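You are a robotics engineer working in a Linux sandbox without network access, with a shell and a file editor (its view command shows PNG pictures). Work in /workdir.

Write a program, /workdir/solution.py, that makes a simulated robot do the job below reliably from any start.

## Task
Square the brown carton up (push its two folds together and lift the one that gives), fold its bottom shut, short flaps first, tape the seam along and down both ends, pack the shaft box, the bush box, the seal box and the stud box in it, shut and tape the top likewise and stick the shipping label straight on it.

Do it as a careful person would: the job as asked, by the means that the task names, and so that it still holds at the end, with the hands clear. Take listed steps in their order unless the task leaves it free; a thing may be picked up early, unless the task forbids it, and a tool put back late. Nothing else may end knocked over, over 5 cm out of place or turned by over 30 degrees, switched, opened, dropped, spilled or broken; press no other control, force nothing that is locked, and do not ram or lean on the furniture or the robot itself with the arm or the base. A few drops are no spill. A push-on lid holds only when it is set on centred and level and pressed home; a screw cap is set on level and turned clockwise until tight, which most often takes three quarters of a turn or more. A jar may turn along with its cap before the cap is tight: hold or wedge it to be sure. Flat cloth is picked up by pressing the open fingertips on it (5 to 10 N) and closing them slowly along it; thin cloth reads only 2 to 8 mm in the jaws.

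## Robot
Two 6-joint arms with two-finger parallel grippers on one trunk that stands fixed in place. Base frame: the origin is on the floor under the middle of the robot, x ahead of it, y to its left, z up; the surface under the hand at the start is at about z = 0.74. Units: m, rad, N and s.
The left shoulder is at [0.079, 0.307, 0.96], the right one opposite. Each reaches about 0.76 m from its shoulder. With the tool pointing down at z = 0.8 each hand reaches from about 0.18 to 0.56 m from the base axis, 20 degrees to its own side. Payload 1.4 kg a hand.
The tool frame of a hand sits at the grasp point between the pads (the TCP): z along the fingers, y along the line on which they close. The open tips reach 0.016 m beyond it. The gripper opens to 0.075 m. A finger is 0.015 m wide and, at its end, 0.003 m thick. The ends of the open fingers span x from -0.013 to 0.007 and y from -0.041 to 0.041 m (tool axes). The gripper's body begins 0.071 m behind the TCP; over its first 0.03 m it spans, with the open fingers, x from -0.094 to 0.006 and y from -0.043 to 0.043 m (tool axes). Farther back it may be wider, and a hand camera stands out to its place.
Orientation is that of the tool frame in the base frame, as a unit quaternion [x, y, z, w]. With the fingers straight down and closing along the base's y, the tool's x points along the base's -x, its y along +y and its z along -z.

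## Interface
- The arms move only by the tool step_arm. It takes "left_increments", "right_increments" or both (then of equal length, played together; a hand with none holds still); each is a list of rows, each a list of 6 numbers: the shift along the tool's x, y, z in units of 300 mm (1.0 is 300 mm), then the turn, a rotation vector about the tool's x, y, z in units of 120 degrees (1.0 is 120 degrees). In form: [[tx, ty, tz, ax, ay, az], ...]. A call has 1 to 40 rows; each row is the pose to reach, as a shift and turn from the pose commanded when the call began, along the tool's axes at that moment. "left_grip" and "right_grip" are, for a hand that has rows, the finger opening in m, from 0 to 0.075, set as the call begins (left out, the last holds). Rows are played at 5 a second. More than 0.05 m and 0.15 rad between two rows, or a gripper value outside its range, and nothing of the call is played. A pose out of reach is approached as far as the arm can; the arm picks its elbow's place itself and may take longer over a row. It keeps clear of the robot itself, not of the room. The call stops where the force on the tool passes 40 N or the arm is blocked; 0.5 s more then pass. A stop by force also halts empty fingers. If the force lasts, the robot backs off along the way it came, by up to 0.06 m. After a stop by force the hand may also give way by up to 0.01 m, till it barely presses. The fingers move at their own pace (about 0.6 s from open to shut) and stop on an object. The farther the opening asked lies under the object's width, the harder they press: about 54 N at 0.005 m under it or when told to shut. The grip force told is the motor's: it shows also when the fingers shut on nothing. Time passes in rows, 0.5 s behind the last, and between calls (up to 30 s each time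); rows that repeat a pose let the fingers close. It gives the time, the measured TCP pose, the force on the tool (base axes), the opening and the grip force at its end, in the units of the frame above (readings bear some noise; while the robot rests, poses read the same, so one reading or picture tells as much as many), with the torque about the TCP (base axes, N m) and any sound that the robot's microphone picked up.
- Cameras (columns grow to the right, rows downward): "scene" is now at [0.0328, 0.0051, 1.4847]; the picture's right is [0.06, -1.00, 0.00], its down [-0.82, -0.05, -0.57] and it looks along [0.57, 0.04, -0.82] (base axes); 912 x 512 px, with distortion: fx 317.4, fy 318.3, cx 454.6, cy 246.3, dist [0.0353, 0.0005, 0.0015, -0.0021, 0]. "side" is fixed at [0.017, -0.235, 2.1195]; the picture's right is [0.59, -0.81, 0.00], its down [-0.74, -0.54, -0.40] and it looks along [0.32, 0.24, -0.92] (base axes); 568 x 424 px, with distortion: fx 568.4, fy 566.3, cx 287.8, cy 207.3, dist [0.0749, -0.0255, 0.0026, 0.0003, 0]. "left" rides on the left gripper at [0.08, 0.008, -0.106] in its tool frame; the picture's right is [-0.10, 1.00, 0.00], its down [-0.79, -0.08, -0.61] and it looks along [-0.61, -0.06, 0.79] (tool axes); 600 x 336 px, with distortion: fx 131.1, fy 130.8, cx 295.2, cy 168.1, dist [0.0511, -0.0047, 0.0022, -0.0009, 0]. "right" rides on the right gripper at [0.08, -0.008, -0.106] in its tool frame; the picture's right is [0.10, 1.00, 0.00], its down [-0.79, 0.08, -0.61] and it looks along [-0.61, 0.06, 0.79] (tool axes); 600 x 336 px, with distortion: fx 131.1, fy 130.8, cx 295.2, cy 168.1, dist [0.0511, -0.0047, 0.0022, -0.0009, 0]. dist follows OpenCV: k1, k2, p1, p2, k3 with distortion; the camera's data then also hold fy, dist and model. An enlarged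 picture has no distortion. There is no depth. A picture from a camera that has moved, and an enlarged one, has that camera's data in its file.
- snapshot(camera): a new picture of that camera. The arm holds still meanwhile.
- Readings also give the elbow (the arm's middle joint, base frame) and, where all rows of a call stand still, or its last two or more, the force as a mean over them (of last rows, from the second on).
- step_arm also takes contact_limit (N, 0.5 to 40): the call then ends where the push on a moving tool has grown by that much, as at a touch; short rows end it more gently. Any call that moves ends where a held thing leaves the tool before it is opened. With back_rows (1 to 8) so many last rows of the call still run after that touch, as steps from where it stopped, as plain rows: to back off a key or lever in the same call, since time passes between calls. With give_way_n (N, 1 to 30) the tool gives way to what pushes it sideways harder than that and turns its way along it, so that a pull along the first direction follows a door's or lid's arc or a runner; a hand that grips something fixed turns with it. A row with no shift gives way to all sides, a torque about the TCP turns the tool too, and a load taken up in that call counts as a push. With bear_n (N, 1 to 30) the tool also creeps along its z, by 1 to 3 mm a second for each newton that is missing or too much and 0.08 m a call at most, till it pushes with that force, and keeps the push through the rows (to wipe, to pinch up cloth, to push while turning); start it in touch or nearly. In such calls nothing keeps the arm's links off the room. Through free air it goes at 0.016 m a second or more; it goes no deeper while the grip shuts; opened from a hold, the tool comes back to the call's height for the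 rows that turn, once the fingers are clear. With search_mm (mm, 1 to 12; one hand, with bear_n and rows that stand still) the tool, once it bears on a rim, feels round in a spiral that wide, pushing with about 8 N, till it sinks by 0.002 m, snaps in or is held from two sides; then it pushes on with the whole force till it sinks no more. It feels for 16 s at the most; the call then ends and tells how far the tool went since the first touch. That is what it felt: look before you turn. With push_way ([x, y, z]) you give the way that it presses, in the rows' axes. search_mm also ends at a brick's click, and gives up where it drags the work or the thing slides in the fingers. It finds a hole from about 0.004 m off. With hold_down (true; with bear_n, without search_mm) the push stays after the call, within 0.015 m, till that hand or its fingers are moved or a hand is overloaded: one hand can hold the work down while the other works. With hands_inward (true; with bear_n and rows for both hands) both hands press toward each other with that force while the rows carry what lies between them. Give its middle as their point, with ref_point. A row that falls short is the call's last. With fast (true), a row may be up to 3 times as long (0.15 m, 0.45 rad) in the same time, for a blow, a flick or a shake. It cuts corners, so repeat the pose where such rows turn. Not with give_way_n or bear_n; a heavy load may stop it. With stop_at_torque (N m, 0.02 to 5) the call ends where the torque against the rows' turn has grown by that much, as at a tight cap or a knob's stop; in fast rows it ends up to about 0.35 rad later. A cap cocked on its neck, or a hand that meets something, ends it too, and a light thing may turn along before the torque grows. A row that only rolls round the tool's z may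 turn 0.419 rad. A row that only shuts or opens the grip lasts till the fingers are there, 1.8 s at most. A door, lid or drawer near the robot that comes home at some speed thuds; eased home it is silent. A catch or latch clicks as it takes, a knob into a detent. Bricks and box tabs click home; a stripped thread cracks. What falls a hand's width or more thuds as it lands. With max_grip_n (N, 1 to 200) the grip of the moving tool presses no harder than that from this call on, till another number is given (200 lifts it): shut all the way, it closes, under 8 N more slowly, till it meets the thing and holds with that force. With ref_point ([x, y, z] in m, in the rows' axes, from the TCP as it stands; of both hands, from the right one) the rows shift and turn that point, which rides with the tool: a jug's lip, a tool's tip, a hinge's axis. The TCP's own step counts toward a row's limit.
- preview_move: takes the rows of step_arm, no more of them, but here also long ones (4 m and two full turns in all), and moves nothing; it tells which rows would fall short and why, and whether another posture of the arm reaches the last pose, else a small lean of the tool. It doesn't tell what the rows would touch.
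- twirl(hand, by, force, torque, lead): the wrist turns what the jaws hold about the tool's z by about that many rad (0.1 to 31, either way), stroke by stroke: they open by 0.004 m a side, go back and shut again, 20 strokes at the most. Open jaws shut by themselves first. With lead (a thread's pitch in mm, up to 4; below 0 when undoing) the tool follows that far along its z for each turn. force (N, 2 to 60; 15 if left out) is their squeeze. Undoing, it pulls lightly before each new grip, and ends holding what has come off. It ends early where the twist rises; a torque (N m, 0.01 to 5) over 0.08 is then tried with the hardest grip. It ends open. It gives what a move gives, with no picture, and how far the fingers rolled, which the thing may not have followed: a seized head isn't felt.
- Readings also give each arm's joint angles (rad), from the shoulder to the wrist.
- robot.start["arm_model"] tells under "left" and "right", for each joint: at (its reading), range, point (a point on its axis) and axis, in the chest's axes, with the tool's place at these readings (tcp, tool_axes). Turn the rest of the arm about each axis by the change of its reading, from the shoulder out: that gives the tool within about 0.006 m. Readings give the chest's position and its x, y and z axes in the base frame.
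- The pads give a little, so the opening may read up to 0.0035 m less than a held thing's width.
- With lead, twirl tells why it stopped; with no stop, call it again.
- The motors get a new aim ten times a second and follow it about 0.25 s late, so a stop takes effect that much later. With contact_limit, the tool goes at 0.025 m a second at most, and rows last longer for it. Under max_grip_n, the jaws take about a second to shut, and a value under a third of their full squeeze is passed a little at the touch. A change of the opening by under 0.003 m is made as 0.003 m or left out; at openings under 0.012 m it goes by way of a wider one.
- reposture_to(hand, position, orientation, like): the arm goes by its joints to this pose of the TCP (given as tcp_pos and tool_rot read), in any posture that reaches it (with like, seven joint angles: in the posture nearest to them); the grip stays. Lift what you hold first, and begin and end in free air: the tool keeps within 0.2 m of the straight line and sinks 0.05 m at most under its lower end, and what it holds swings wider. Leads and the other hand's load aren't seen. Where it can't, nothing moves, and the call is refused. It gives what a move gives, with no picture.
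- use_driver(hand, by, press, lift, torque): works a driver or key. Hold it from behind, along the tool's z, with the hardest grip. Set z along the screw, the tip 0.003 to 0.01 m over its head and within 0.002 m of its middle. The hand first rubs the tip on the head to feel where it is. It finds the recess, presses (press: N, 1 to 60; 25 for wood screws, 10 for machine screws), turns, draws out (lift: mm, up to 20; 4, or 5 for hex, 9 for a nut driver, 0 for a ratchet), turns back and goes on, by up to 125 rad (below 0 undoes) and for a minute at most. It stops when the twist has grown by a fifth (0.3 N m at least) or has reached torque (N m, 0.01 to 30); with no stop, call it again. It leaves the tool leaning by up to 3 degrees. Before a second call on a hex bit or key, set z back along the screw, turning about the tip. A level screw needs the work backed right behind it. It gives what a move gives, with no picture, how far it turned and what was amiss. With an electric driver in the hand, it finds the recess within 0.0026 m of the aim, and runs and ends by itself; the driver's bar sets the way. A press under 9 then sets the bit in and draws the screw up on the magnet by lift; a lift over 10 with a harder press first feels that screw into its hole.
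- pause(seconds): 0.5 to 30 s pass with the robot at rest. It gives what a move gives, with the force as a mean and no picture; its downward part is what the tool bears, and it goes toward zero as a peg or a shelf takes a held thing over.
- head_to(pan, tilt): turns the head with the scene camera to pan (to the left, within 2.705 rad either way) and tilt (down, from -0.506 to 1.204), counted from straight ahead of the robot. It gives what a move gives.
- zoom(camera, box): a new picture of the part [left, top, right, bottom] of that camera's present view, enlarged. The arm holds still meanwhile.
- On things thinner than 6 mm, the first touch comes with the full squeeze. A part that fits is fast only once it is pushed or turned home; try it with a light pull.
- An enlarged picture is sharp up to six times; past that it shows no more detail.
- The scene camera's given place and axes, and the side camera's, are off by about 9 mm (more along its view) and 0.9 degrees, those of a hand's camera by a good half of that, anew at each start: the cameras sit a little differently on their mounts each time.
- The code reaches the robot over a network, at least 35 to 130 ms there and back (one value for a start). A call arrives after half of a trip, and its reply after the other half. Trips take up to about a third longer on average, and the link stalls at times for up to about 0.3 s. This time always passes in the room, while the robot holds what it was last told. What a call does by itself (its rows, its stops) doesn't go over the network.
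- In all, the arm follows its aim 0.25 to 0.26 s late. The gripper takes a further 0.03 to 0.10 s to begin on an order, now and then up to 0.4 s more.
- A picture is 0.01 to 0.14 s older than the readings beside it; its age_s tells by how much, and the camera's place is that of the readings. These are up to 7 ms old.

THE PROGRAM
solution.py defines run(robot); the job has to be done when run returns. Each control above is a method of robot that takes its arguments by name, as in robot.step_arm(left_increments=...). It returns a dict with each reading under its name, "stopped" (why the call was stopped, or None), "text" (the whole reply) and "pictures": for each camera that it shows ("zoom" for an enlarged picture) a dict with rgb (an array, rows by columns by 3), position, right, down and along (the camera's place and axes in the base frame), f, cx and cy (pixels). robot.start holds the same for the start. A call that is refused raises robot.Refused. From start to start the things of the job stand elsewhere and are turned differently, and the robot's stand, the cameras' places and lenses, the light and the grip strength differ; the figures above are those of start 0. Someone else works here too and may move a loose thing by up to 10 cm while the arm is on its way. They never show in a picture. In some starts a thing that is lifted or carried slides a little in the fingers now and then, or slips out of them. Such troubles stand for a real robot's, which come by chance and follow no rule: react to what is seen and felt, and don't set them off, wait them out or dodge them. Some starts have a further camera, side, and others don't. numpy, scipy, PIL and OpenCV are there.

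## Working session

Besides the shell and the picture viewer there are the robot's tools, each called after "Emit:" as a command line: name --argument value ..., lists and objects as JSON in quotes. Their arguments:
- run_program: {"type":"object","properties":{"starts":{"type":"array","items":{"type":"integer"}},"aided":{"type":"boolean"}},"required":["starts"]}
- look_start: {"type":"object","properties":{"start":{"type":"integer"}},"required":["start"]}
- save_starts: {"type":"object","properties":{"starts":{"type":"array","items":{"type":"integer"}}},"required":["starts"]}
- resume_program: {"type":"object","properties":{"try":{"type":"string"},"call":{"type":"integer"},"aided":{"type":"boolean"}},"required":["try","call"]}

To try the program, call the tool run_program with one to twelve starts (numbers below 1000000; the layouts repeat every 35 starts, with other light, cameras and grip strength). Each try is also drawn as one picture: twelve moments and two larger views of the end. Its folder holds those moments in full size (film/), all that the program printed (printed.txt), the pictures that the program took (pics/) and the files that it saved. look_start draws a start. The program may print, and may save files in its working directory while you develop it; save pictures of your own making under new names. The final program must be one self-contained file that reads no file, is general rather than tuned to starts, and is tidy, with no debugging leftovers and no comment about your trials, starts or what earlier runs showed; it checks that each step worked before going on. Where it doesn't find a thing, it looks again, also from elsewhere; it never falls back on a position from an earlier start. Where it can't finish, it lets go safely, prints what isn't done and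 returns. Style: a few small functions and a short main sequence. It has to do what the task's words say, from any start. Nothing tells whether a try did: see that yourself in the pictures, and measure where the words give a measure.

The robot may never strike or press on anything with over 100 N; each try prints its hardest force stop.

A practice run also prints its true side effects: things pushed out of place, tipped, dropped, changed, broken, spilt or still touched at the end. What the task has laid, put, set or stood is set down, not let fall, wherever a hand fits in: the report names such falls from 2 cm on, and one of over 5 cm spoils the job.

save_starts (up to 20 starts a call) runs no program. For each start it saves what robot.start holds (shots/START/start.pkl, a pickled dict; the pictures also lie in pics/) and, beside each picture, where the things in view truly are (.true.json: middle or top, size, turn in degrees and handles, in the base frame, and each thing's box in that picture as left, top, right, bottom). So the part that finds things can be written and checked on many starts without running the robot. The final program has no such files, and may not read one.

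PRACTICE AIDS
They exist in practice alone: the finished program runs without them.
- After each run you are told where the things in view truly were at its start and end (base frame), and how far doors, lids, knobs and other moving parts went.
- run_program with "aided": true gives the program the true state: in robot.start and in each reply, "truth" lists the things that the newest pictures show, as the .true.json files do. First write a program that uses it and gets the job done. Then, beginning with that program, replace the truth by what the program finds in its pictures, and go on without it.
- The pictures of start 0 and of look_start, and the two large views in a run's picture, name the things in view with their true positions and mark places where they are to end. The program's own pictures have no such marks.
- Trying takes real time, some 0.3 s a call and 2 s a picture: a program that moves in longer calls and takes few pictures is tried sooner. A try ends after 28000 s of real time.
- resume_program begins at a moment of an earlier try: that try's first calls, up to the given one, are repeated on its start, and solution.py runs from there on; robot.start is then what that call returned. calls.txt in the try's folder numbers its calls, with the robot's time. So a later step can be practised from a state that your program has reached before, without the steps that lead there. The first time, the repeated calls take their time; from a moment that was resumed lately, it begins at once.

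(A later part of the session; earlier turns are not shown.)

```bash
cd /workdir; cat src/a_kin.py src/b_rig.py
```

```text
"""Squares a flat carton, tapes its bottom, packs four boxes, tapes its top and labels it."""
import re
from collections import namedtuple
from functools import partial
from itertools import islice

import cv2
import numpy as np
from scipy import ndimage
from scipy.optimize import least_squares
from scipy.spatial.transform import Rotation

# ---------------------------------------------------------------- geometry

X, Y, Z = np.eye(3)
TABLE = 0.74
HANDS = ('left', 'right')
SIGN = {'left': 1, 'right': -1}


class Trouble(Exception):
    """A step did not work."""


class Slipped(Trouble):
    """A thing has left the jaws."""

    def __init__(self, name):
        super().__init__(f'the {name} slipped from the fingers')
        self.name = name


def unit(v):
    return np.asarray(v, float) / np.linalg.norm(v)


def turn(axis, degrees):
    return Rotation.from_rotvec(np.radians(degrees) * unit(axis)).as_matrix()


def pose(p=(0, 0, 0), R=np.eye(3)):
    T = np.eye(4)
    T[:3, :3], T[:3, 3] = R, p
    return T


def flat(x, y, yaw, z=TABLE):
    return pose([x, y, z], turn(Z, yaw))


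def yaw_of(T):
    return np.degrees(np.arctan2(T[1, 0], T[0, 0]))


def wrap(degrees, period=360):
    return (degrees + period / 2) % period - period / 2


def put(T, points):
    return np.asarray(points, float) @ T[:3, :3].T + T[:3, 3]


def moved(T, shift):
    return pose(T[:3, 3] + shift, T[:3, :3])


def backed(T, distance):
    return moved(T, -distance * T[:3, 2])


def axes(z, x):
    z = unit(z)
    x = unit(x - np.dot(x, z) * z)
    return np.column_stack([x, np.cross(z, x), z])


def aim(azimuth, lean=0, side=0, roll=0):
    """Tool pointing down, then leant toward the azimuth, with the camera on the other side, and toward its left."""
    return turn(Z, azimuth) @ turn(X, side) @ turn(Y, -lean) @ axes(-Z, -X) @ turn(Z, roll)


def tip(p, R):
    """Tool pose with the fingertips at p."""
    return pose(np.asarray(p, float) - 0.016 * R[:, 2], R)


def tip_of(T):
    return put(T, 0.016 * Z)


def gap(A, B):
    return np.linalg.norm(A[:3, 3] - B[:3, 3]), Rotation.from_matrix(A[:3, :3].T @ B[:3, :3]).magnitude()


def near(A, B, distance, degrees):
    return gap(A, B)[0] < distance and gap(A, B)[1] < np.radians(degrees)


def between(A, B, s):
    step = Rotation.from_matrix(A[:3, :3].T @ B[:3, :3]).as_rotvec()
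    return pose(A[:3, 3] + s * (B[:3, 3] - A[:3, 3]), A[:3, :3] @ Rotation.from_rotvec(s * step).as_matrix())


# ---------------------------------------------------------------- the arms

LOW = np.array([-1.9, -1.536, 0.51, -1.536, -1.536, -2.059])
HIGH = np.array([1.9, 2.059, 3.054, 1.536, 1.536, 2.059])
STIFFNESS = np.array([80., 80, 80, 10, 10, 10])
UPPER, FORE, CRANK, WRIST, PALM = 0.264, 0.2522, 0.2402, 0.0739, np.array([0.044, 0, 0.1664])


def shoulder(hand):
    return np.array([0.06, 0.3 * SIGN[hand], 0.96])


def joints(hand, T):
    """Joint angles for a tool pose; out of reach, those of the stretched arm."""
    p = put(T, -PALM) - shoulder(hand)
    yaw = np.arctan2(p[1], p[0])
    x, _, z = (turn(Z, -np.degrees(yaw)) @ T[:3, :3]).T
    pitch = (np.arctan2(z[0], z[2]) + 0.5) % (2 * np.pi) - 0.5
    r, h = np.hypot(p[0], p[1]) - 0.02 - WRIST * np.sin(pitch), p[2] - WRIST * np.cos(pitch)
    c = np.clip((r * r + h * h - UPPER ** 2 - FORE ** 2) / (2 * UPPER * FORE), -1, 1)
    lift = np.arctan2(r, h) - np.arctan2(FORE * np.sqrt(1 - c * c), UPPER + FORE * c)
    elbow = np.arccos(c) + CRANK
    x0 = np.array([np.cos(pitch), 0, -np.sin(pitch)])
    roll = np.arctan2(np.cross(x0, x) @ z, x0 @ x)
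    return np.array([yaw, lift, elbow, pitch - lift - elbow, np.arcsin(np.clip(z[1], -1, 1)), roll])


def margin(hand, poses):
    """Least distance of the joints from their limits over these poses."""
    q = np.array([joints(hand, T) for T in np.reshape(poses, (-1, 4, 4))])
    return min((q - LOW).min(), (HIGH - q).min())


def chain(hand, q):
    """Shoulder, elbow, both wrist points and the wrist's motor, and the tool pose, for rows of joint angles."""
    yaw, lift, elbow, pitch, swing, roll = np.atleast_2d(q).T
    out = np.column_stack([np.cos(yaw), np.sin(yaw), 0 * yaw])
    points = [shoulder(hand) + 0.02 * out]
    for length, a in ((UPPER, lift), (FORE, lift + elbow - CRANK), (WRIST, lift + elbow + pitch),
                      (0.056, lift + elbow + pitch - np.pi / 2)):
        points.append(points[-1] + length * (np.sin(a)[:, None] * out + np.cos(a)[:, None] * Z))
    R = (Rotation.from_euler('ZYX', np.column_stack([yaw, lift + elbow + pitch, -swing]))
         * Rotation.from_rotvec(roll[:, None] * Z)).as_matrix()
    T = np.tile(np.eye(4), (len(yaw), 1, 1))
    T[:, :3, :3], T[:, :3, 3] = R, points[3] + R @ PALM
    return np.stack(points, 1), T


def tool(hand, q):
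    return chain(hand, q)[1][0]


def within(hand, T):
    """The pose T or, where a joint would pass its limit, the nearest one that has the fingertips in the same place."""
    def miss(q):
        S = tool(hand, q)
        return np.r_[30 * (tip_of(S) - tip_of(T)), Rotation.from_matrix(S[:3, :3].T @ T[:3, :3]).as_rotvec()]

    if margin(hand, T) > 0.015:
        return T
    return tool(hand, least_squares(miss, np.clip(joints(hand, T), LOW + 0.03, HIGH - 0.03), bounds=(LOW + 0.02, HIGH - 0.02), max_nfev=20).x)


def jacobian(hand, q, point):
    T = chain(hand, np.vstack([q, q + 1e-5 * np.eye(6)]))[1]
    places = (T @ np.linalg.inv(T[0]) @ np.r_[point, 1])[:, :3]
    return (places[1:] - places[0]).T / 1e-5


def lead_for(hand, T, force, point=None):
    """How far the commands of the soft joints must lead for the hand to push with this force."""
    return jacobian(hand, joints(hand, T), tip_of(T) if point is None else point).T @ force / STIFFNESS


def force_of(hand, T, lead, point=None):
    weight = np.array([1, 1, 1, 3, 3, 3.])
    J = jacobian(hand, joints(hand, T), tip_of(T) if point is None else point)
    return np.linalg.lstsq(J.T * weight[:, None], STIFFNESS * lead * weight, rcond=None)[0]


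def leading(hand, T, lead):
    """The command that is ahead of T by this lead, but not so far that the arm counts as blocked."""
    q = joints(hand, T)
    return tool(hand, np.clip(q + lead * min(1, 0.115 / (gap(tool(hand, q + lead), T)[0] + 1e-9)), LOW + 0.02, HIGH - 0.02))


def pushing(hand, T, force):
    """The command under which the hand stands at T and pushes with this force."""
    T = within(hand, T)
    return leading(hand, T, lead_for(hand, T, force))


# ---------------------------------------------------------------- keeping clear

def rod(a, b, radius, count):
    """Balls (x, y, z, radius) in a row."""
    return np.c_[np.linspace(a, b, count), np.full(count, radius)]


def hand_balls(opening):
    balls = [rod([x, -0.027, -0.084], [x, 0.027, -0.084], 0.017, 3) for x in (-0.01, -0.044, -0.078)]
    balls += [rod([-0.044, 0, -0.12], [-0.044, 0, -0.15], 0.032, 2), rod([0.01, 0, -0.128], [0.06, 0, -0.125], 0.009, 4),
              rod([0.09, 0, -0.123], [0.09, 0, -0.123], 0.025, 1)]
    for side in (1, -1):
        near, far = side * (opening / 2 + 0.002), side * (opening / 2 + 0.011)
        balls += [rod([0, near, 0.011], [-0.002, far, -0.06], 0.005, 6),
                  rod([-0.004, near, 0.011], [-0.079, far, -0.063], 0.005, 7)]
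    return np.vstack(balls)


def arm_balls(hand, q, riding):
    """Balls of the arm and of all that rides with its tool, for rows of joint angles."""
    points, T = chain(hand, q)
    parts = []
    for link, radius, shares in ((0, 0.045, (0.4, 0.6, 0.8, 1)), (1, 0.04, (0.15, 0.3, 0.45, 0.6, 0.75, 0.9)), (2, 0.038, (0, 0.5, 1)),
                                 (3, 0.033, (1,))):
        for s in shares:
            parts.append(np.c_[points[:, link] + s * (points[:, link + 1] - points[:, link]), np.full(len(T), radius)])
    carried = np.einsum('nij,bj->nbi', T[:, :3, :3], riding[:, :3]) + T[:, None, :3, 3]
    radii = np.broadcast_to(riding[:, 3:], carried.shape[:2] + (1,))
    return np.concatenate([np.stack(parts, 1), np.concatenate([carried, radii], 2)], 1)


def block(T, low, high):
    """An obstacle that spans from low to high in the frame T."""
    return T @ pose(np.add(low, high) / 2), np.subtract(high, low) / 2


def clearance(balls, blocks, others=None):
    """Least free distance of each row of balls."""
    least = np.full(len(balls), 1.0)
    for T, half in blocks:
        d = np.abs((balls[..., :3] - T[:3, 3]) @ T[:3, :3]) - half
        d = np.linalg.norm(np.maximum(d, 0), axis=-1) + np.minimum(d.max(-1), 0) - balls[..., 3]
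        least = np.minimum(least, d.min(1))
    if others is not None:
        a, b = balls[..., :3], others[:, :3]
        d = np.sqrt(np.abs((a * a).sum(-1)[..., None] + (b * b).sum(-1) - 2 * a @ b.T))
        least = np.minimum(least, (d - balls[..., 3:] - others[:, 3]).min((1, 2)))
    return least


BODY = [block(pose(), [-0.07, -0.41, 0.8], [0.175, 0.41, 0.89]), block(pose(), [-0.07, -0.04, 0.8], [0.01, 0.04, 1.5])]
LEVER = np.array([0.45, 0.45, 0.35, 0.25, 0.2, 0.12])


def route(start, goal, clear):
    """Joint angles to pass from start to goal; clear tells the free distance for rows of them."""
    ends = np.array([start, goal])
    at_ends, room = clear(ends) - 0.002, 0.03

    def length(a, b):
        return np.linalg.norm((a - b) * LEVER, axis=-1)

    def free(a, b):
        q = np.linspace(a, b, int(length(a, b) / 0.012) + 2)
        return (clear(q) >= np.minimum(room, (at_ends + 0.1 * length(q[:, None], ends)).min(1))).all()

    if free(start, goal):
        return [goal]
    chance = np.random.default_rng(0)
    trees = [[[start]], [[goal]]]
    for n in range(4000):
        room = 0.03 - 0.006 * (n // 900)
        mine, other = trees[n % 2], trees[1 - n % 2]
        spread = chance.choice([0.03, 0.07, 0.15])
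        q = np.clip(chance.choice(ends + np.outer([1, -1], goal - start) * chance.random() ** 2 / 2)
                    + chance.normal(0, spread, 6) / LEVER / 1.5, LOW + 0.08, HIGH - 0.08)
        branch = min(mine, key=lambda b: length(b[-1], q))
        if not free(branch[-1], q):
            continue
        mine.append(branch + [q])
        facing = min(other, key=lambda b: length(b[-1], q))
        if free(q, facing[-1]):
            return shortened((mine[-1] + facing[::-1])[::1 - 2 * (n % 2)], free)[1:]
    log('no way', start, goal, at_ends)
    raise Trouble('the arm found no free way')


def shortened(path, free):
    for _ in range(3):
        path = [path[0]] + [q for a, b in zip(path, path[1:]) for q in np.linspace(a, b, 4)[1:]]
        kept, i = [path[0]], 0
        while i < len(path) - 1:
            i = next((k for k in range(len(path) - 1, i + 1, -1) if free(path[i], path[k])), i + 1)
            kept.append(path[i])
        path = kept[::-1]
    return path[::-1]


# ---------------------------------------------------------------- moving

NOTHING = np.zeros((0, 4))


def increments(steps):
    return np.c_[steps[:, :3, 3] / 0.3, Rotation.from_matrix(steps[:, :3, :3]).as_rotvec() / np.radians(120)].tolist()


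class Rig:
    """The robot, with what it was last told and what is known of the room."""

    def __init__(self, robot):
        self.robot, self.now = robot, dict(robot.start)
        self.told = {hand: self.at(hand) for hand in HANDS}
        self.lead = {hand: np.zeros(6) for hand in HANDS}
        self.load = {hand: NOTHING for hand in HANDS}
        self.blocks, self.places, self.holds, self.grasps, self.missed, self.heard = {}, {}, {}, {}, {}, ''
        self.mount, self.grey, self.head, self.adrift, self.shape = np.eye(4), np.zeros(3), None, set(HANDS), None

    def call(self, name, **arguments):
        reply = getattr(self.robot, name)(**arguments)
        self.now.update(reply)
        self.heard += str(reply.get('heard') or '')
        return reply

    def at(self, hand):
        return pose(self.now[hand + '_tcp_pos'], Rotation.from_quat(self.now[hand + '_tool_rot']).as_matrix())

    def opening(self, hand):
        return self.now[hand + '_opening']

    def force(self, hand, point=None):
        """The hand's push, reckoned from how far it lags behind its command."""
        return force_of(hand, self.at(hand), joints(hand, self.told[hand]) - joints(hand, self.at(hand)), point)

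    def play(self, rows, grip=None, **options):
        """Runs the hands through their rows of poses; False if they were stopped."""
        count = max(map(len, rows.values()))
        for first in range(0, count, 40):
            arguments = dict(options)
            for hand, poses in rows.items():
                poses = (poses + poses[-1:] * count)[first:min(count, first + 40)]
                arguments[hand + '_increments'] = increments(np.linalg.inv(self.told[hand]) @ np.array(poses))
                if first == 0 and hand in (grip or {}):
                    arguments[hand + '_grip'] = float(grip[hand])
                self.told[hand] = poses[-1]
            reply = self.call('step_arm', **arguments)
            stopped = reply['stopped'] or any('out of reach' in key for key in reply)
            if stopped:
                self.told.update({hand: self.at(hand) for hand in rows})
                self.adrift = set(HANDS)
            self.check_holds()
            if stopped:
                row = re.search(r'row (\d+)', reply['stopped'] or '')
                done = first + int(row[1]) - 1 if row else count - 1
                self.rest = reply['stopped'] and {hand: (poses + poses[-1:] * count)[done:count] for hand, poses in rows.items()}
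                return False
        return True

    def check_holds(self):
        for hand in self.holds:
            if self.opening(hand) < 0.012:
                self.load[hand] = NOTHING
                raise Slipped(self.holds.pop(hand))

    def insist(self, goals, step, grip=None):
        """A move that goes on where a stop has cut it short, as card that slips along the fingers does."""
        return self.move(goals, step, grip) or any(self.rest and self.move(self.rest, 1.5 * step) for _ in range(3))

    def move(self, goals, step=0.025, grip=None, wait=0, **options):
        """Straight moves through the poses that goals gives for each hand, the hands in step."""
        goals = {hand: [self.told[hand]] + [within(hand, T) for T in np.reshape(poses, (-1, 4, 4))] for hand, poses in goals.items()}
        rows = {hand: [] for hand in goals}
        for legs in zip(*(zip(poses, poses[1:]) for poses in goals.values())):
            count = int(max(max(d / step, a / min(0.12, 6 * step)) for d, a in (gap(*leg) for leg in legs))) + 1
            for hand, leg in zip(goals, legs):
                rows[hand] += [between(*leg, (i + 1) / count) for i in range(count)]
        return self.play({hand: poses + poses[-1:] * wait for hand, poses in rows.items()}, grip, **options)

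    def shift(self, step=0.02, **shifts):
        """Moves hands from where they truly are, which ends any push."""
        self.slacken(*shifts)
        self.move({hand: [self.at(hand), moved(self.at(hand), shift)] for hand, shift in shifts.items()}, step)

    def grip(self, hand, opening, force=200):
        self.play({hand: [self.told[hand]] * (3 if force == 200 else 7)}, {hand: opening}, max_grip_n=force)
        return self.opening(hand)

    def level(self, hand, T):
        """The pose T at the height of what the hand bears on."""
        return moved(T, np.clip(tip_of(self.at(hand))[2] - tip_of(T)[2], -0.02, 0.02) * Z)

    def track(self, goals, cap=8, tries=1, step=0.02, grip=None, push=None):
        """Goes through the poses with the commands leading by the push and by the arms' lag, up to cap newtons more."""
        for poses in zip(*(np.reshape(poses, (-1, 4, 4)) for poses in goals.values())):
            aims = {hand: within(hand, T) for hand, T in zip(goals, poses)}
            for _ in range(tries):
                self.move({hand: leading(hand, T, self.lead[hand] + lead_for(hand, T, (push or {}).get(hand, 0 * Z))) for hand, T in aims.items()}, step, grip)
                for hand, T in aims.items():
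                    lead = self.lead[hand] + joints(hand, T) - joints(hand, self.at(hand))
                    self.lead[hand] = lead * min(1, cap / (np.linalg.norm(force_of(hand, T, lead)) + 1e-9))
                if max(gap(self.at(hand), T)[0] for hand, T in aims.items()) < 0.003:
                    break

    def riding(self, hand, opening=None):
        return np.vstack([hand_balls(self.opening(hand) if opening is None else opening), self.load[hand]])

    def obstacles(self, ignore=()):
        return BODY + [b for name, blocks in self.blocks.items() if name not in ignore for b in blocks]

    def rate(self, hand, poses, ignore=(), opening=0.0, load=NOTHING):
        """Least room to spare over these poses, in m; a tenth of a radian in a joint counts as 0.01, an overlap threefold."""
        q = np.array([joints(hand, T) for T in np.reshape(poses, (-1, 4, 4))])
        spare = 0.1 * min((q - LOW).min(), (HIGH - q).min())
        if spare < -0.012:
            return spare
        room = clearance(arm_balls(hand, q, np.vstack([hand_balls(opening), load])), self.obstacles(ignore)).min()
        return min(spare, room, 3 * room)

    def anchor(self, hand):
        """Tells the hand where it is, since its command is not known exactly after a stop."""
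        T = self.at(hand)
        try:
            self.call('reposture_to', hand=hand, position=T[:3, 3].tolist(), orientation=Rotation.from_matrix(T[:3, :3]).as_quat().tolist(),
                      like=list(self.now[hand + '_joint angles']))
        except self.robot.Refused as refusal:
            log('refused', refusal)
            return
        self.told[hand] = T
        self.adrift.discard(hand)

    def slacken(self, *hands):
        """Forgets the lag that these hands have met with."""
        self.lead.update({hand: np.zeros(6) for hand in hands})

    def allows(self, hand, T):
        """Whether the robot itself lets the hand come to this pose from ahead and above."""
        steps = np.linalg.inv(self.told[hand]) @ np.array([moved(T, [0.1, 0, 0.1]), moved(T, [0.04, 0, 0.04]), T])
        return "robot's body" not in self.robot.preview_move(**{hand + '_increments': increments(steps)})['text']

    def travel(self, hand, goal, opening=None, step=0.04):
        """Goes round everything to the goal."""
        if gap(within(hand, goal), goal)[1] > 0.35:
            raise Trouble('a place is out of reach')
        goal, other = within(hand, goal), HANDS[hand == 'left']
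        others = arm_balls(other, joints(other, self.at(other)), self.riding(other))[0]
        riding = np.vstack([self.riding(hand), self.riding(hand, opening)])
        self.slacken(hand)
        for extra in (0, 0.02, 0.04):
            if hand in self.adrift:
                self.anchor(hand)
            blocks = self.obstacles() + [(T, half + extra) for T, half in BODY]
            q, rows = joints(hand, self.told[hand]), []
            for via in route(q, joints(hand, goal), lambda q: clearance(arm_balls(hand, q, riding), blocks, others)):
                probe = chain(hand, np.linspace(q, via, 21))[1]
                count = int(20 * max(max(d / step, a / 0.13) for d, a in map(gap, probe, probe[1:]))) + 1
                rows += list(chain(hand, np.linspace(q, via, count + 1)[1:])[1]) + [probe[-1]]
                q = via
            if self.play({hand: rows}, None if opening is None else {hand: opening}) or gap(self.at(hand), goal)[0] < 0.015:
                return
        raise Trouble('an arm was stopped on its way')

    def retire(self, *hands):
        """Takes the hands out of the camera's way; False if they were there already."""
        away = {hand: pose([0.2, 0.63 * SIGN[hand], 1.0], aim(55 * SIGN[hand], 8)) for hand in hands or HANDS}
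        away = {hand: T for hand, T in away.items() if gap(self.at(hand), T)[0] > 0.03}
        for hand, T in away.items():
            self.travel(hand, T)
        return bool(away)

    def withdraw(self):
        """Lifts both hands off whatever they touch and takes them aside."""
        for hand in HANDS:
            if self.at(hand)[2, 3] < 0.98:
                self.shift(**{hand: 0.05 * Z})
        self.retire()


def highest(options, score):
    """The highest score among the options, and the first option that has it."""
    return max(((score(option), option) for option in options), key=lambda pair: pair[0], default=(-1, None))


def best(options, score, least=0.002):
    """The option with the highest score, which must be this high at least."""
    top, choice = highest(options, score)
    if top < least:
        raise Trouble('there is no room for the arms')
    return choice


def apart(left, right):
    """Least distance between the arms while the left hand is at any of its poses and the right one at any of its own."""
    balls = [arm_balls(hand, np.array([joints(hand, T) for T in poses]), hand_balls(0.02)) for hand, poses in zip(HANDS, (left, right))]
    return clearance(balls[0], [], balls[1].reshape(-1, 4)).min()
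```

```bash
cd /workdir; cat src/c_things.py
```

```text
# ---------------------------------------------------------------- the things

# The carton's frame lies on the table under the middle of its walls, x across it and y along its seam.
LENGTH, WIDTH, DEPTH, FLAP = 0.122, 0.087, 0.0505, 0.086   # half sizes of the walls, and a flap's length
CREASE = {'bottom': FLAP + 2 * DEPTH, 'top': 2 * DEPTH + 0.002}   # height of the long creases with that end up
BOXES = {'shaft box': (0.096, 0.052, 0.05), 'bush box': (0.072, 0.046, 0.034),
         'seal box': (0.056, 0.05, 0.026), 'stud box': (0.084, 0.032, 0.028)}
SHAPES = {name: [([-a / 2, -b / 2, 0], [a / 2, b / 2, c])] for name, (a, b, c) in BOXES.items()}
SHAPES.update({
    'gun': [([-0.154, -0.03, 0.01], [-0.02, -0.004, 0.048]), ([-0.02, -0.05, 0], [0.096, 0.063, 0.058]),
            ([0.09, -0.064, 0], [0.154, -0.015, 0.058])],
    'feeder': [([-0.087, -0.069, 0], [0.069, 0.069, 0.083])],
    'tipped': [([-0.137, -0.125, 0], [0.137, 0.125, 0.178])]})
for end, height in CREASE.items():
    walls = ([-0.09, -0.125, 0], [0.09, 0.125, height + 0.003])
    SHAPES[end + ' shut'] = [walls]
    SHAPES[end + ' ajar'] = [(walls[0], [0.09, 0.125, height + 0.06])]
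    SHAPES[end + ' open'] = SHAPES[end + ' folded'] = [([-0.09, -0.125, 0], [0.09, 0.125, height + FLAP])]

# The gun's frame lies under its middle as it rests on its side, x from the handle toward the roller.
ROLLER, HANDLE = np.array([0.141, -0.05, 0.029]), np.array([-0.05, -0.0168, 0.025])
GUN_BALLS = np.vstack([rod([-0.14, -0.0168, 0.029], [-0.03, -0.0168, 0.029], 0.018, 6),
                       rod([0.141, -0.05, 0.013], [0.141, -0.05, 0.045], 0.0125, 3),
                       rod([0.08, -0.03, 0.013], [0.125, -0.04, 0.013], 0.012, 3)]
                      + [rod([0.04 + 0.033 * np.cos(a), 0.0075 + 0.033 * np.sin(a), 0.024],
                             [0.04 + 0.033 * np.cos(a), 0.0075 + 0.033 * np.sin(a), 0.035], 0.024, 2)
                         for a in np.arange(8) * np.pi / 4])


def balls_of(name, T=np.eye(4)):
    """Balls that fill the gun or a box, whose frame is T."""
    if name == 'gun':
        balls = GUN_BALLS
    else:
        a, b, c = BOXES[name]
        balls = np.vstack([rod([0.012 - a / 2, y, z], [a / 2 - 0.012, y, z], 0.013, 4)
                           for y in (0.012 - b / 2, b / 2 - 0.012) for z in (0.013, c - 0.012)])
    return np.c_[put(T, balls[:, :3]), balls[:, 3]]


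def note(rig, name, T, shape=None):
    """Keeps where a thing is, for the arms to go round it."""
    rig.places[name] = T
    rig.blocks[name] = [block(T, *corners) for corners in SHAPES[shape or name]]
    rig.shape = shape or rig.shape
    return T


def note_tube(rig, C, shear):
    """Keeps where the carton lies on its long wall, opened by this angle."""
    reach = 2 * WIDTH * turn(X, -shear) @ -Y
    rig.places['carton'] = C
    rig.blocks['carton'] = [block(C, [-0.137, min(0, reach[1]) - LENGTH, 0], [0.137, max(0, reach[1]) + LENGTH, max(0.014, reach[2] + 0.005)])]
    return C, shear
```

```bash
cd /workdir; sed -n 1,420p src/e_job.py
```

```text
# ---------------------------------------------------------------- picking and placing

def pick(rig, hand, name, grasp, width, force):
    """Takes a thing by this grasp (a pose in its frame) and lifts it a little; False if the jaws missed it."""
    place, gun = rig.places[name], name == 'gun'
    T, above = place @ grasp, (0.07 if gun else 0.055) * Z
    behind = moved(T, -0.022 * gun * place[:3, 0])
    rig.travel(hand, moved(behind, above), min(0.075, width + 0.03))
    if has_moved(rig, hand, name):
        return False
    rig.track({hand: [moved(behind, above - 0.015 * Z), behind] + [T] * gun}, cap=3)
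    rig.grip(hand, 0, force)
    rig.shift(**{hand: above - 0.017 * Z})
    if abs(rig.opening(hand) - width) > 0.007:
        rig.move({hand: T})
        rig.grip(hand, 0.075)
        rig.shift(**{hand: above})
        return False
    rig.holds[hand], rig.grasps[hand], rig.load[hand] = name, grasp, balls_of(name, np.linalg.inv(grasp))
    del rig.blocks[name]
    return True


def persist(rig, action):
    """Does something with a thing in the hand, and begins anew if the thing slips out."""
    for _ in range(4):
        try:
            return action()
        except Slipped as slip:
            print(slip)
            rig.withdraw()
            find(rig, slip.name)
    raise Trouble('a thing kept slipping from the fingers')


def release(rig, hand, place, spread=0.03):
    name = rig.holds.pop(hand)
    rig.grip(hand, min(0.075, rig.opening(hand) + spread))
    rig.load[hand] = NOTHING
    note(rig, name, place)


def set_down(rig, hand, place):
    T, up = place @ rig.grasps[hand], 0.075 if rig.holds[hand] == 'gun' else 0.065
    rig.travel(hand, moved(T, 0.04 * Z), step=0.03)
    rig.track({hand: moved(T, 0.015 * Z)}, tries=2)
    rig.move({hand: [moved(rig.told[hand], -0.015 * Z), moved(T, -0.002 * Z)]}, 0.008)
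    release(rig, hand, place)
    rig.shift(**{hand: up * Z})


def on_table(rig, points):
    """How far the outermost of these points lies inside the table's edges."""
    return -clearance(np.c_[points[:, :2], np.full((len(points), 2), [-1, 0])][:, None], [rig.table]).max()


def spots(xs, ys, yaws, z=TABLE):
    return [flat(x, y, yaw, z) for x in xs for y in ys for yaw in yaws]


def slide(rig, paths, down, cap):
    """Sets the fingertips down on a thing, and takes it along their paths from where they come to stand."""
    for hand, path in paths.items():
        rig.travel(hand, moved(path[0], 0.03 * Z), 0)
    rig.track({hand: moved(path[0], 0.012 * Z) for hand, path in paths.items()}, cap=3, tries=2)
    rig.slacken(*paths)
    rig.move({hand: [path[0], pushing(hand, path[0], -down * Z)] for hand, path in paths.items()}, 0.01)
    offsets = {hand: (tip_of(rig.at(hand)) - tip_of(path[0])) * [1, 1, 0] for hand, path in paths.items()}
    count = min(map(len, paths.values()))
    for k in (*range(1, count), count - 1):
        ways = {hand: unit_rows(tip_of(path[k]) - tip_of(path[k - 1])) for hand, path in paths.items()}
        rig.track({hand: rig.level(hand, moved(path[k], offsets[hand] + 0.005 * ways[hand])) for hand, path in paths.items()},
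                  cap, step=0.012, push={hand: 2 * way - down * Z for hand, way in ways.items()})
    rig.shift(**dict.fromkeys(paths, 0.05 * Z))


def drag(rig, start, goal, points, down):
    """Slides the carton with a fingertip of each hand on its top, at the first of that hand's points that serves."""
    longest = max(np.linalg.norm(put(goal, point) - put(start, point)) for hand in HANDS for point in points[hand])
    places = [between(start, goal, s) for s in np.linspace(0, 1, 2 * int(longest / 0.05) + 3)]
    paths, some = {}, slice(None, None, len(places) // 2)
    for hand in HANDS:
        def room(path):
            between_arms = min((apart([left], [right]) for left, right in zip(paths.get('left', [])[some], path[some])), default=1)
            return min(0.012, between_arms - 0.005, rig.rate(hand, [moved(T, up * Z) for T in path[some] for up in (0.01, 0.035)], ('carton',)))

        paths[hand] = best([[tip(put(C, point), aim(-azimuth * SIGN[hand], lean)) for C in places]
                            for point in points[hand] for lean in (20, 10, 30) for azimuth in (45, 20, 70, 0)], room, -0.007)
    slide(rig, paths, down, 4.5)


# ---------------------------------------------------------------- the gun

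TAPING_GRASP = pose(HANDLE, aim(180))


def plain_grasp(lean):
    return pose(HANDLE, aim(0, lean))


def gun_room(rig, place, grasps):
    """Room to spare for the gun at this place, and for the hand at these grasps."""
    balls = balls_of('gun', moved(place, 0.012 * Z))
    room = clearance(balls[None], rig.obstacles(('gun', 'table')))[0]
    return min(room, on_table(rig, balls[6:]), *(rig.rate('right', moved(place @ G, up * Z), ('gun',), 0.05) + 0.3 * (up - 0.01) for G in grasps for up in (0.01, 0.05)))


def take_gun(rig, grasp):
    for _ in range(4):
        if 'right' in rig.holds:
            return
        find(rig, 'gun')
        if not pick(rig, 'right', 'gun', grasp, 0.022, 200):
            rig.retire('right')
    if 'right' not in rig.holds:
        raise Trouble('the tape gun could not be taken')


def move_gun(rig, grasp, place):
    def carry():
        take_gun(rig, grasp)
        set_down(rig, 'right', place)

    persist(rig, carry)


def turning_place(rig, C, height, lean):
    """The room at the place on the carton where the gun can lie so that the hand can take it either way round, and that place."""
    def room(T):
        poses = [moved(T @ G, up * Z) for G in (plain_grasp(lean), TAPING_GRASP) for up in (0.02, 0.055)]
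        spare = 0.1 * margin('right', poses)
        return spare - 0.05 if spare < 0 else min(clearance(balls_of('gun', T)[None], rig.obstacles(('gun', 'carton', 'table')))[0], rig.rate('right', poses, ('gun', 'carton'), 0.05))

    xs, ys = (np.arange(-0.06, 0.07, 0.03), np.arange(-0.24, 0.04, 0.03)) if height < 0.05 else ((-0.03, 0), (-0.06, -0.03, 0, 0.03))
    places = [pose(put(C, [x, y, height]), turn(Z, yaw)) @ pose([-0.03, 0, 0]) for x in xs for y in ys for yaw in range(-100, -20, 10)]
    return highest(places, room)


def park_gun(rig):
    """Lays the gun, held for taping, as far to the right as there is room."""
    places = spots(np.arange(0.25, 0.6, 0.03), np.arange(-0.63, -0.1, 0.03), range(75, 300, 15))
    places = sorted((T for T in places if margin('right', T @ TAPING_GRASP) > 0.12), key=lambda T: balls_of('gun', T)[:, 1].max())
    place = next((T for T in places if gun_room(rig, T, [TAPING_GRASP]) > 0.012), None)
    if place is None:
        raise Trouble('there is no room for the tape gun')
    move_gun(rig, TAPING_GRASP, place)


def home_lean(rig, ignore=()):
    return best((15, 25, 8, 0), lambda lean: min(0.015, rig.rate('right', [moved(rig.places['gun home'] @ plain_grasp(lean), up * Z) for up in (0, 0.065)], ('gun', 'table') + ignore)))


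def ready_gun(rig):
    """Turns the gun round, since the wrist can tape with it only when it holds it back to front."""
    lean = home_lean(rig)
    move_gun(rig, plain_grasp(lean), turning_place(rig, rig.places['carton'], 0.012, lean)[1])
    park_gun(rig)


def return_gun(rig):
    """Turns the gun round again on the finished carton and lays it where it was found."""
    lean = home_lean(rig)
    move_gun(rig, TAPING_GRASP, turning_place(rig, find_carton(rig, 'top shut'), CREASE['top'] + 0.003, lean)[1])
    move_gun(rig, plain_grasp(lean), rig.places['gun home'])
    rig.retire()
    if not near(find(rig, 'gun'), rig.places['gun home'], 0.03, 20):
        move_gun(rig, plain_grasp(lean), rig.places['gun home'])


# ---------------------------------------------------------------- squaring and turning

def at_fold(C, hand, point, lean=45):
    return C @ tip(point, turn(X, -lean * SIGN[hand]) @ aim(0))


def fold_at(angle):
    """The right fold of the carton as it is opened."""
    return np.array([0, -0.12, 0.004]) + 0.168 * turn(X, -angle) @ -Y


def clamp(C, hand, centre, pitch, out=0.0):
    """Fingertips against an end wall."""
    R = turn(Y, pitch) @ axes(turn(X, -78 * SIGN[hand]) @ -Z, Z)
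    return C @ tip(centre + (0.12 + out) * SIGN[hand] * Y - 0.005 * R[:, 0], R)


# For each quarter turn: the tilts (0 is bottom up), how far the bottom reaches, the grip point and the jaws' opening.
TURNS = {1: ((-90, 0), DEPTH + FLAP, np.array([0, 0, 0.02]), 0.05),
         2: ((0, -90), DEPTH + 0.004, np.array([0.02, 0, 0]), 0.05),
         3: ((-90, -180), DEPTH + 0.004, np.array([0.02, 0, 0.01]), 0.035)}


def quarter_turn(number, start, goal):
    """Frames, grip points and angles by which the carton is turned."""
    tilts, bottom, grip, _ = TURNS[number]

    def height(tilt):
        up = np.cos(np.radians(tilt))
        return max(-up * bottom, up * (DEPTH + FLAP)) + 0.089 * abs(np.sin(np.radians(tilt)))

    shares = np.r_[0, np.linspace(0, 1, 10), 1]
    lifts = np.r_[0, np.full(10, 0.03), 0]
    turned = shares * (tilts[1] - tilts[0])
    return [(between(start, goal, s), (height(tilts[0] + a) + lift) * Z + turn(Y, a) @ grip, a + 90 * (number > 1))
            for s, a, lift in zip(shares, turned, lifts)]


def turn_plan(rig, number, start, goal, ignore=()):
    """The room that a quarter turn leaves, and each hand's best roll for it."""
    stages, rolls, spare = quarter_turn(number, start, goal), {}, 1

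    def rate(hand, roll):
        poses = [clamp(C, hand, p, a + roll) for C, p, a in stages[4:9:2]]
        poses += [clamp(C, hand, p, a + roll, out) for C, p, a in (stages[0], stages[-1]) for out in (0, 0.02)]
        return rig.rate(hand, poses, ('carton',) + ignore, TURNS[number][3])

    for hand in HANDS[::-1]:
        room, rolls[hand] = max((rate(hand, roll), roll) for roll in (-90, -75, -60, -45))
        spare = min(spare, room)
        if ignore and spare < -0.01:
            break
    return spare, rolls


def stations():
    """Places where the carton faces the robot, so that both hands reach it alike."""
    return [flat(x, y, np.degrees(np.arctan2(y, x - 0.06)) + skew)
            for x in (0.39, 0.42, 0.45, 0.48) for y in np.arange(0, 0.21, 0.03) for skew in (-6, -3, 0, 3)]


def outline(C, low, high):
    return put(C, [[x, y, 0] for x in (low[0], high[0]) for y in (low[1], high[1])])


def standing_room(rig, C, half):
    """Room round the carton that reaches so far across, and how safely it stands on the table."""
    rim = np.vstack([rod([x, -0.125, 0.03], [x, 0.125, 0.03], 0, 4) for x in (-half, half)])
    return min(clearance(np.c_[put(C, rim[:, :3]), rim[:, 3]][None], rig.obstacles(('carton', 'table', *BOXES)))[0],
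               on_table(rig, outline(C, [-0.04, -0.12], [0.04, 0.12])) - 0.015)


def rate_station(rig, C):
    room = min(standing_room(rig, C, 0.137), 0.01 + 0.1 * pinch_hold('bottom', 1, [(C, 0)])[0])
    return room if room < 0 else min(room, *(turn_plan(rig, n, C, C, tuple(BOXES))[0] for n in TURNS))


def rate_bench(rig, C):
    """How well the open carton stands for folding its short flaps and for packing."""
    return min(standing_room(rig, C, 0.1), 0.1 * margin('left', inside(C, 'stud box', *PACKING['stud box'][:2], 0.02, 0)),
               0.1 * pinch_hold('bottom', 1, [(C, 0)])[0], 0.1 * pinch_hold('top', -1, [(C, 0), (C, TRAP)])[0],
               *(short_flap_skew(rig, C, end, hand)[0] for hand in HANDS for end in CREASE))


def rate_squaring(rig, C, station):
    boxes = tuple(BOXES)
    poses = {'left': [at_fold(C, 'left', [0, 0.14, 0.02]), at_fold(C, 'left', [0, 0.12, 0.03], 62)],
             'right': [nudge(C, 0.01, 0, 0.03), cradle(C, 10, 0.06), cradle(C, 90), cradle(C, 135)]}
    rim = np.vstack([rod([x, -0.29, 0.02], [x, 0.12, 0.02], 0, 9) for x in (-0.137, 0, 0.137)])
    room = clearance(np.c_[put(C, rim[:, :3]), rim[:, 3]][None], rig.obstacles(boxes + ('carton', 'table')))[0]
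    spare = min(room, on_table(rig, outline(C, [-0.05, -0.29], [0.05, 0.14])) - 0.01,
                *(rig.rate(hand, poses[hand], boxes + ('carton', 'table')) for hand in HANDS))
    return spare if spare < -0.003 else min(spare, turn_plan(rig, 1, C, station, boxes)[0])


def flat_room(C):
    return block(C, [-0.145, -0.3, 0], [0.145, 0.135, 0.2])


def choose_places(rig):
    """Where the carton is turned, where its flaps are folded, where it is taped and where it is squared."""
    now = rig.places['carton']
    station = best(stations(), lambda C: min(rate_station(rig, C), 0.01) - 0.02 * gap(C, flat(0.44, 0, 0))[0], -0.005)
    bench = best([station] + spots((0.39, 0.42, 0.45), (0, 0.04, 0.08), (0, 8)), lambda C: min(rate_bench(rig, C), 0.01) - 0.01 * gap(C, station)[0], 0)
    options = spots(np.arange(0.38, 0.49, 0.02), np.arange(0, 0.22, 0.03), range(-1, 24, 6))
    awkward = [name for name in BOXES if not box_grasps(rig, name, rig.places[name])]
    squaring = best(options, lambda C: min(rate_squaring(rig, C, station), 0.01) - 0.01 * gap(C, now)[0]
                    - 0.002 * sum(stands_clear(name, rig.places[name], ([flat_room(C)], None)) < 0 for name in awkward), -0.007)
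    rig.places.update(station=station, bench=bench, squaring=squaring, **{end + ' taping': taping_place(rig, end, bench) for end in CREASE})


LEFT_FOLD, RUN_UP, JAWS = 0.121 * Y, 0.016 * Y, 0.028


def squeeze(C, right, fold, force, left_lean=38, lift=1):
    """Commands under which the right hand, at this pose, pushes its fold toward the left fingertip."""
    way = C[:3, :3] @ unit(LEFT_FOLD - fold) * force
    return {'left': pushing('left', at_fold(C, 'left', LEFT_FOLD, left_lean), -way * [0.85, 0.85, 0] - (2 + 0.25 * force) * Z),
            'right': pushing('right', right, way + lift * Z)}


def span(rig):
    return np.linalg.norm(tip_of(rig.at('left')) - tip_of(rig.at('right')))


def nudge(C, jaws, angle, out=0.0):
    """The right hand with its upper fingertip in the middle of the fold; at angle 0 the lower one is on the table."""
    reach = (jaws / 2 + 0.003) * np.sqrt(0.5)
    return at_fold(C, 'right', fold_at(angle) + [0, -0.002 - reach - out, reach - 0.006])


def meet_folds(rig, C, jaws):
    """Stands the left fingertip on the table as a stop and pushes the carton up to it; C is where it then lies."""
    poses = {'left': at_fold(C, 'left', LEFT_FOLD, 38), 'right': nudge(C, jaws, 0, 0.03)}
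    for hand, T in poses.items():
        rig.travel(hand, moved(T, 0.035 * Z), jaws * (hand == 'right'))
    rig.track({hand: moved(T, 0.012 * Z) for hand, T in poses.items()}, cap=3)
    rig.move({hand: [T, pushing(hand, T, -(7 if hand == 'left' else 3) * Z)] for hand, T in poses.items()}, 0.008)
    hover = (rig.at('right')[2, 3] - poses['right'][2, 3] + 0.002) * Z
    rig.track({'right': [moved(nudge(C, jaws, 0, out), hover) for out in (0.03, 0.015)]}, cap=2, step=0.008)
    log('hover', hover[2], rig.at('right')[2, 3] - poses['right'][2, 3] - hover[2], tip_of(rig.at('left'))[2])
    return rig.move(squeeze(C, moved(nudge(C, jaws, 0), hover), fold_at(0), 10, lift=0), 0.006)


def press_folds(rig, C, jaws, stages):
    steps = [squeeze(C, nudge(C, jaws, angle), fold_at(angle), force) for angle, force in stages]
    rig.move({hand: [step[hand] for step in steps] for hand in HANDS}, 0.008)


def crack_open(rig, C, jaws):
    """Pushes the folds together and lifts the right one, which gives; False if the carton stayed flat."""
    if not meet_folds(rig, C, jaws):
        return False
    before = span(rig)
    for stages in (((2, 24), (2, 24), (5, 24), (5, 24), (9, 22)), ((16, 16), (22, 12), (27, 10))):
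        press_folds(rig, C, jaws, stages)
        log('crack', true_shear(rig), round(1000 * (span(rig) - before), 1))
        if span(rig) < before - 0.025:
            return False
    for stages in (((33, 8.5), (40, 7.5)), ((50, 7), (60, 6.5))):
        if span(rig) > before - 0.005:
            press_folds(rig, C, jaws, ((20, 4), (5, 2)))
            return False
        press_folds(rig, C, jaws, stages)
        log('crack', true_shear(rig), round(1000 * (span(rig) - before), 1))
    return True


def cradle(C, angle, out=0.0):
    """The right jaws, open by JAWS, astride the right fold."""
    below = max(angle, 45)
    lower = JAWS * np.sqrt(0.5) / np.sin(np.radians(below)) * turn(X, -below) @ Y
    return at_fold(C, 'right', fold_at(angle) + lower + JAWS / 2 * turn(X, -45) @ Z - out * Y)


def lift_fold(rig, C, angles):
    """Lifts the fold in the right jaws through these angles; False if the carton does not follow."""
    steps = [squeeze(C, cradle(C, a), fold_at(a), np.interp(a, [10, 22, 30, 45, 60, 90], [18, 14, 11.5, 8.5, 6.5, 4.5]),
                     np.interp(a, [10, 30, 75, 105], [38, 45, 45, 62])) for a in angles]
    rig.insist({hand: [step[hand] for step in steps] for hand in HANDS}, 0.009, {'right': JAWS})
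    log('lift', angles[-1], true_shear(rig), rig.at('right')[:3, 3] - cradle(C, angles[-1])[:3, 3], tip_of(rig.at('left')) - put(C, LEFT_FOLD), round(span(rig), 3))
    if span(rig) < np.linalg.norm(LEFT_FOLD - fold_at(angles[-1])) + 0.03:
        return True
    rig.insist({'right': [cradle(C, a) for a in np.linspace(angles[-1], 10, 6)]}, 0.012)
    rig.grip('right', 0.07)
    rig.insist({'right': cradle(C, 10, 0.07)}, 0.012)
    return False


def take_fold(rig, C, shear):
    """Stands the left fingertip down as a stop and lifts the fold of a carton that is ajar already."""
    stop, angle = at_fold(C, 'left', LEFT_FOLD, 38), max(13, shear)
    rig.travel('left', moved(stop, 0.035 * Z), 0)
    rig.move({'left': [stop, pushing('left', stop, -7 * Z)]}, 0.008)
    rig.travel('right', cradle(C, angle, 0.07), 0.07)
    rig.move({'right': [cradle(C, angle, 0.05), cradle(C, angle, RUN_UP[1])]}, 0.012)
    rig.grip('right', JAWS)
    return all(lift_fold(rig, C, (a,)) for a in (14, 22, 30, 45, 60) if a > shear)


def square_up(rig):
    """Opens the carton and bends it past square, so that it springs back to square."""
    for jaws in (0.007, 0.01, 0.004, 0.007, 0.01, None):
        C, shear = find_tube(rig)
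        if abs(shear - 90) < 12:
            return C @ pose(-WIDTH * np.cos(np.radians(shear)) * Y)
        if jaws is None or shear > 90:
            raise Trouble('the carton could not be squared')
        C = (place_flat(rig) if shear < 15 else C) @ pose(RUN_UP)
        opened = crack_open(rig, C, jaws) if shear < 5.5 else take_fold(rig, C, shear)
        if opened and all(lift_fold(rig, C, angles) for angles in ((75,), (90, 105), (120,), (130,))):
            rig.call('pause', seconds=30)
            rig.insist({'right': [cradle(C, a) for a in (120, 105, 90)] + [backed(cradle(C, 85), 0.04)]}, 0.012)
            rig.insist({'left': at_fold(C, 'left', LEFT_FOLD + [0, 0.03, 0.004], 62)}, 0.012)
            rig.shift(left=C[:3, :3] @ [0, 0.03, 0.06])
        else:
            rig.shift(left=C[:3, :3] @ [0, 0.02, 0.05], right=C[:3, :3] @ [0, -0.05, 0.03])


def turn_over(rig, number, start, before, after):
    """Turns the carton by a quarter between both hands and sets it down at the station."""
    spare, rolls = turn_plan(rig, number, start, rig.places['station'])
    log('turn', number, spare, rolls)
    if spare < -0.035:
        raise Trouble('the carton stands where it cannot be turned')
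    plan, gives = quarter_turn(number, start, rig.places['station']), dict.fromkeys(HANDS, 0.0)

    def poses(stages, out=0.0, force=0.0):
        return {hand: [pushing(hand, clamp(C, hand, p, a + rolls[hand], gives[hand] + out), -force * SIGN[hand] * C[:3, 1]) for C, p, a in stages]
                for hand in HANDS}

    for hand, (T,) in poses(plan[:1], 0.02).items():
        rig.travel(hand, T, TURNS[number][3])
    rig.move(poses(plan[:1]), 0.012)
    rig.move(poses(plan[:1], force=6), 0.011)
    gives = {hand: np.clip(SIGN[hand] * start[:3, 1] @ (tip_of(rig.at(hand)) - tip_of(T)), -0.025, 0.025) for hand, (T,) in poses(plan[:1]).items()}
    log(' gives', gives)
    for stages in (plan[:2], plan[2:7], plan[7:-1], plan[-1:]):
        rig.insist(poses(stages, force=6.3), 0.011)
        log(' turning', turn_report(rig, stages[-1]))
    rig.move(poses(plan[-1:], 0.008), 0.006)
    rig.move(poses(plan[-1:], 0.04))
    note(rig, 'carton', rig.places['station'], after)
    if not has_turned(rig, before, after):
        raise Trouble('the carton did not turn')


def turn_bottom_up(rig):
    turn_over(rig, 1, square_up(rig), 'tube', 'bottom open')
```

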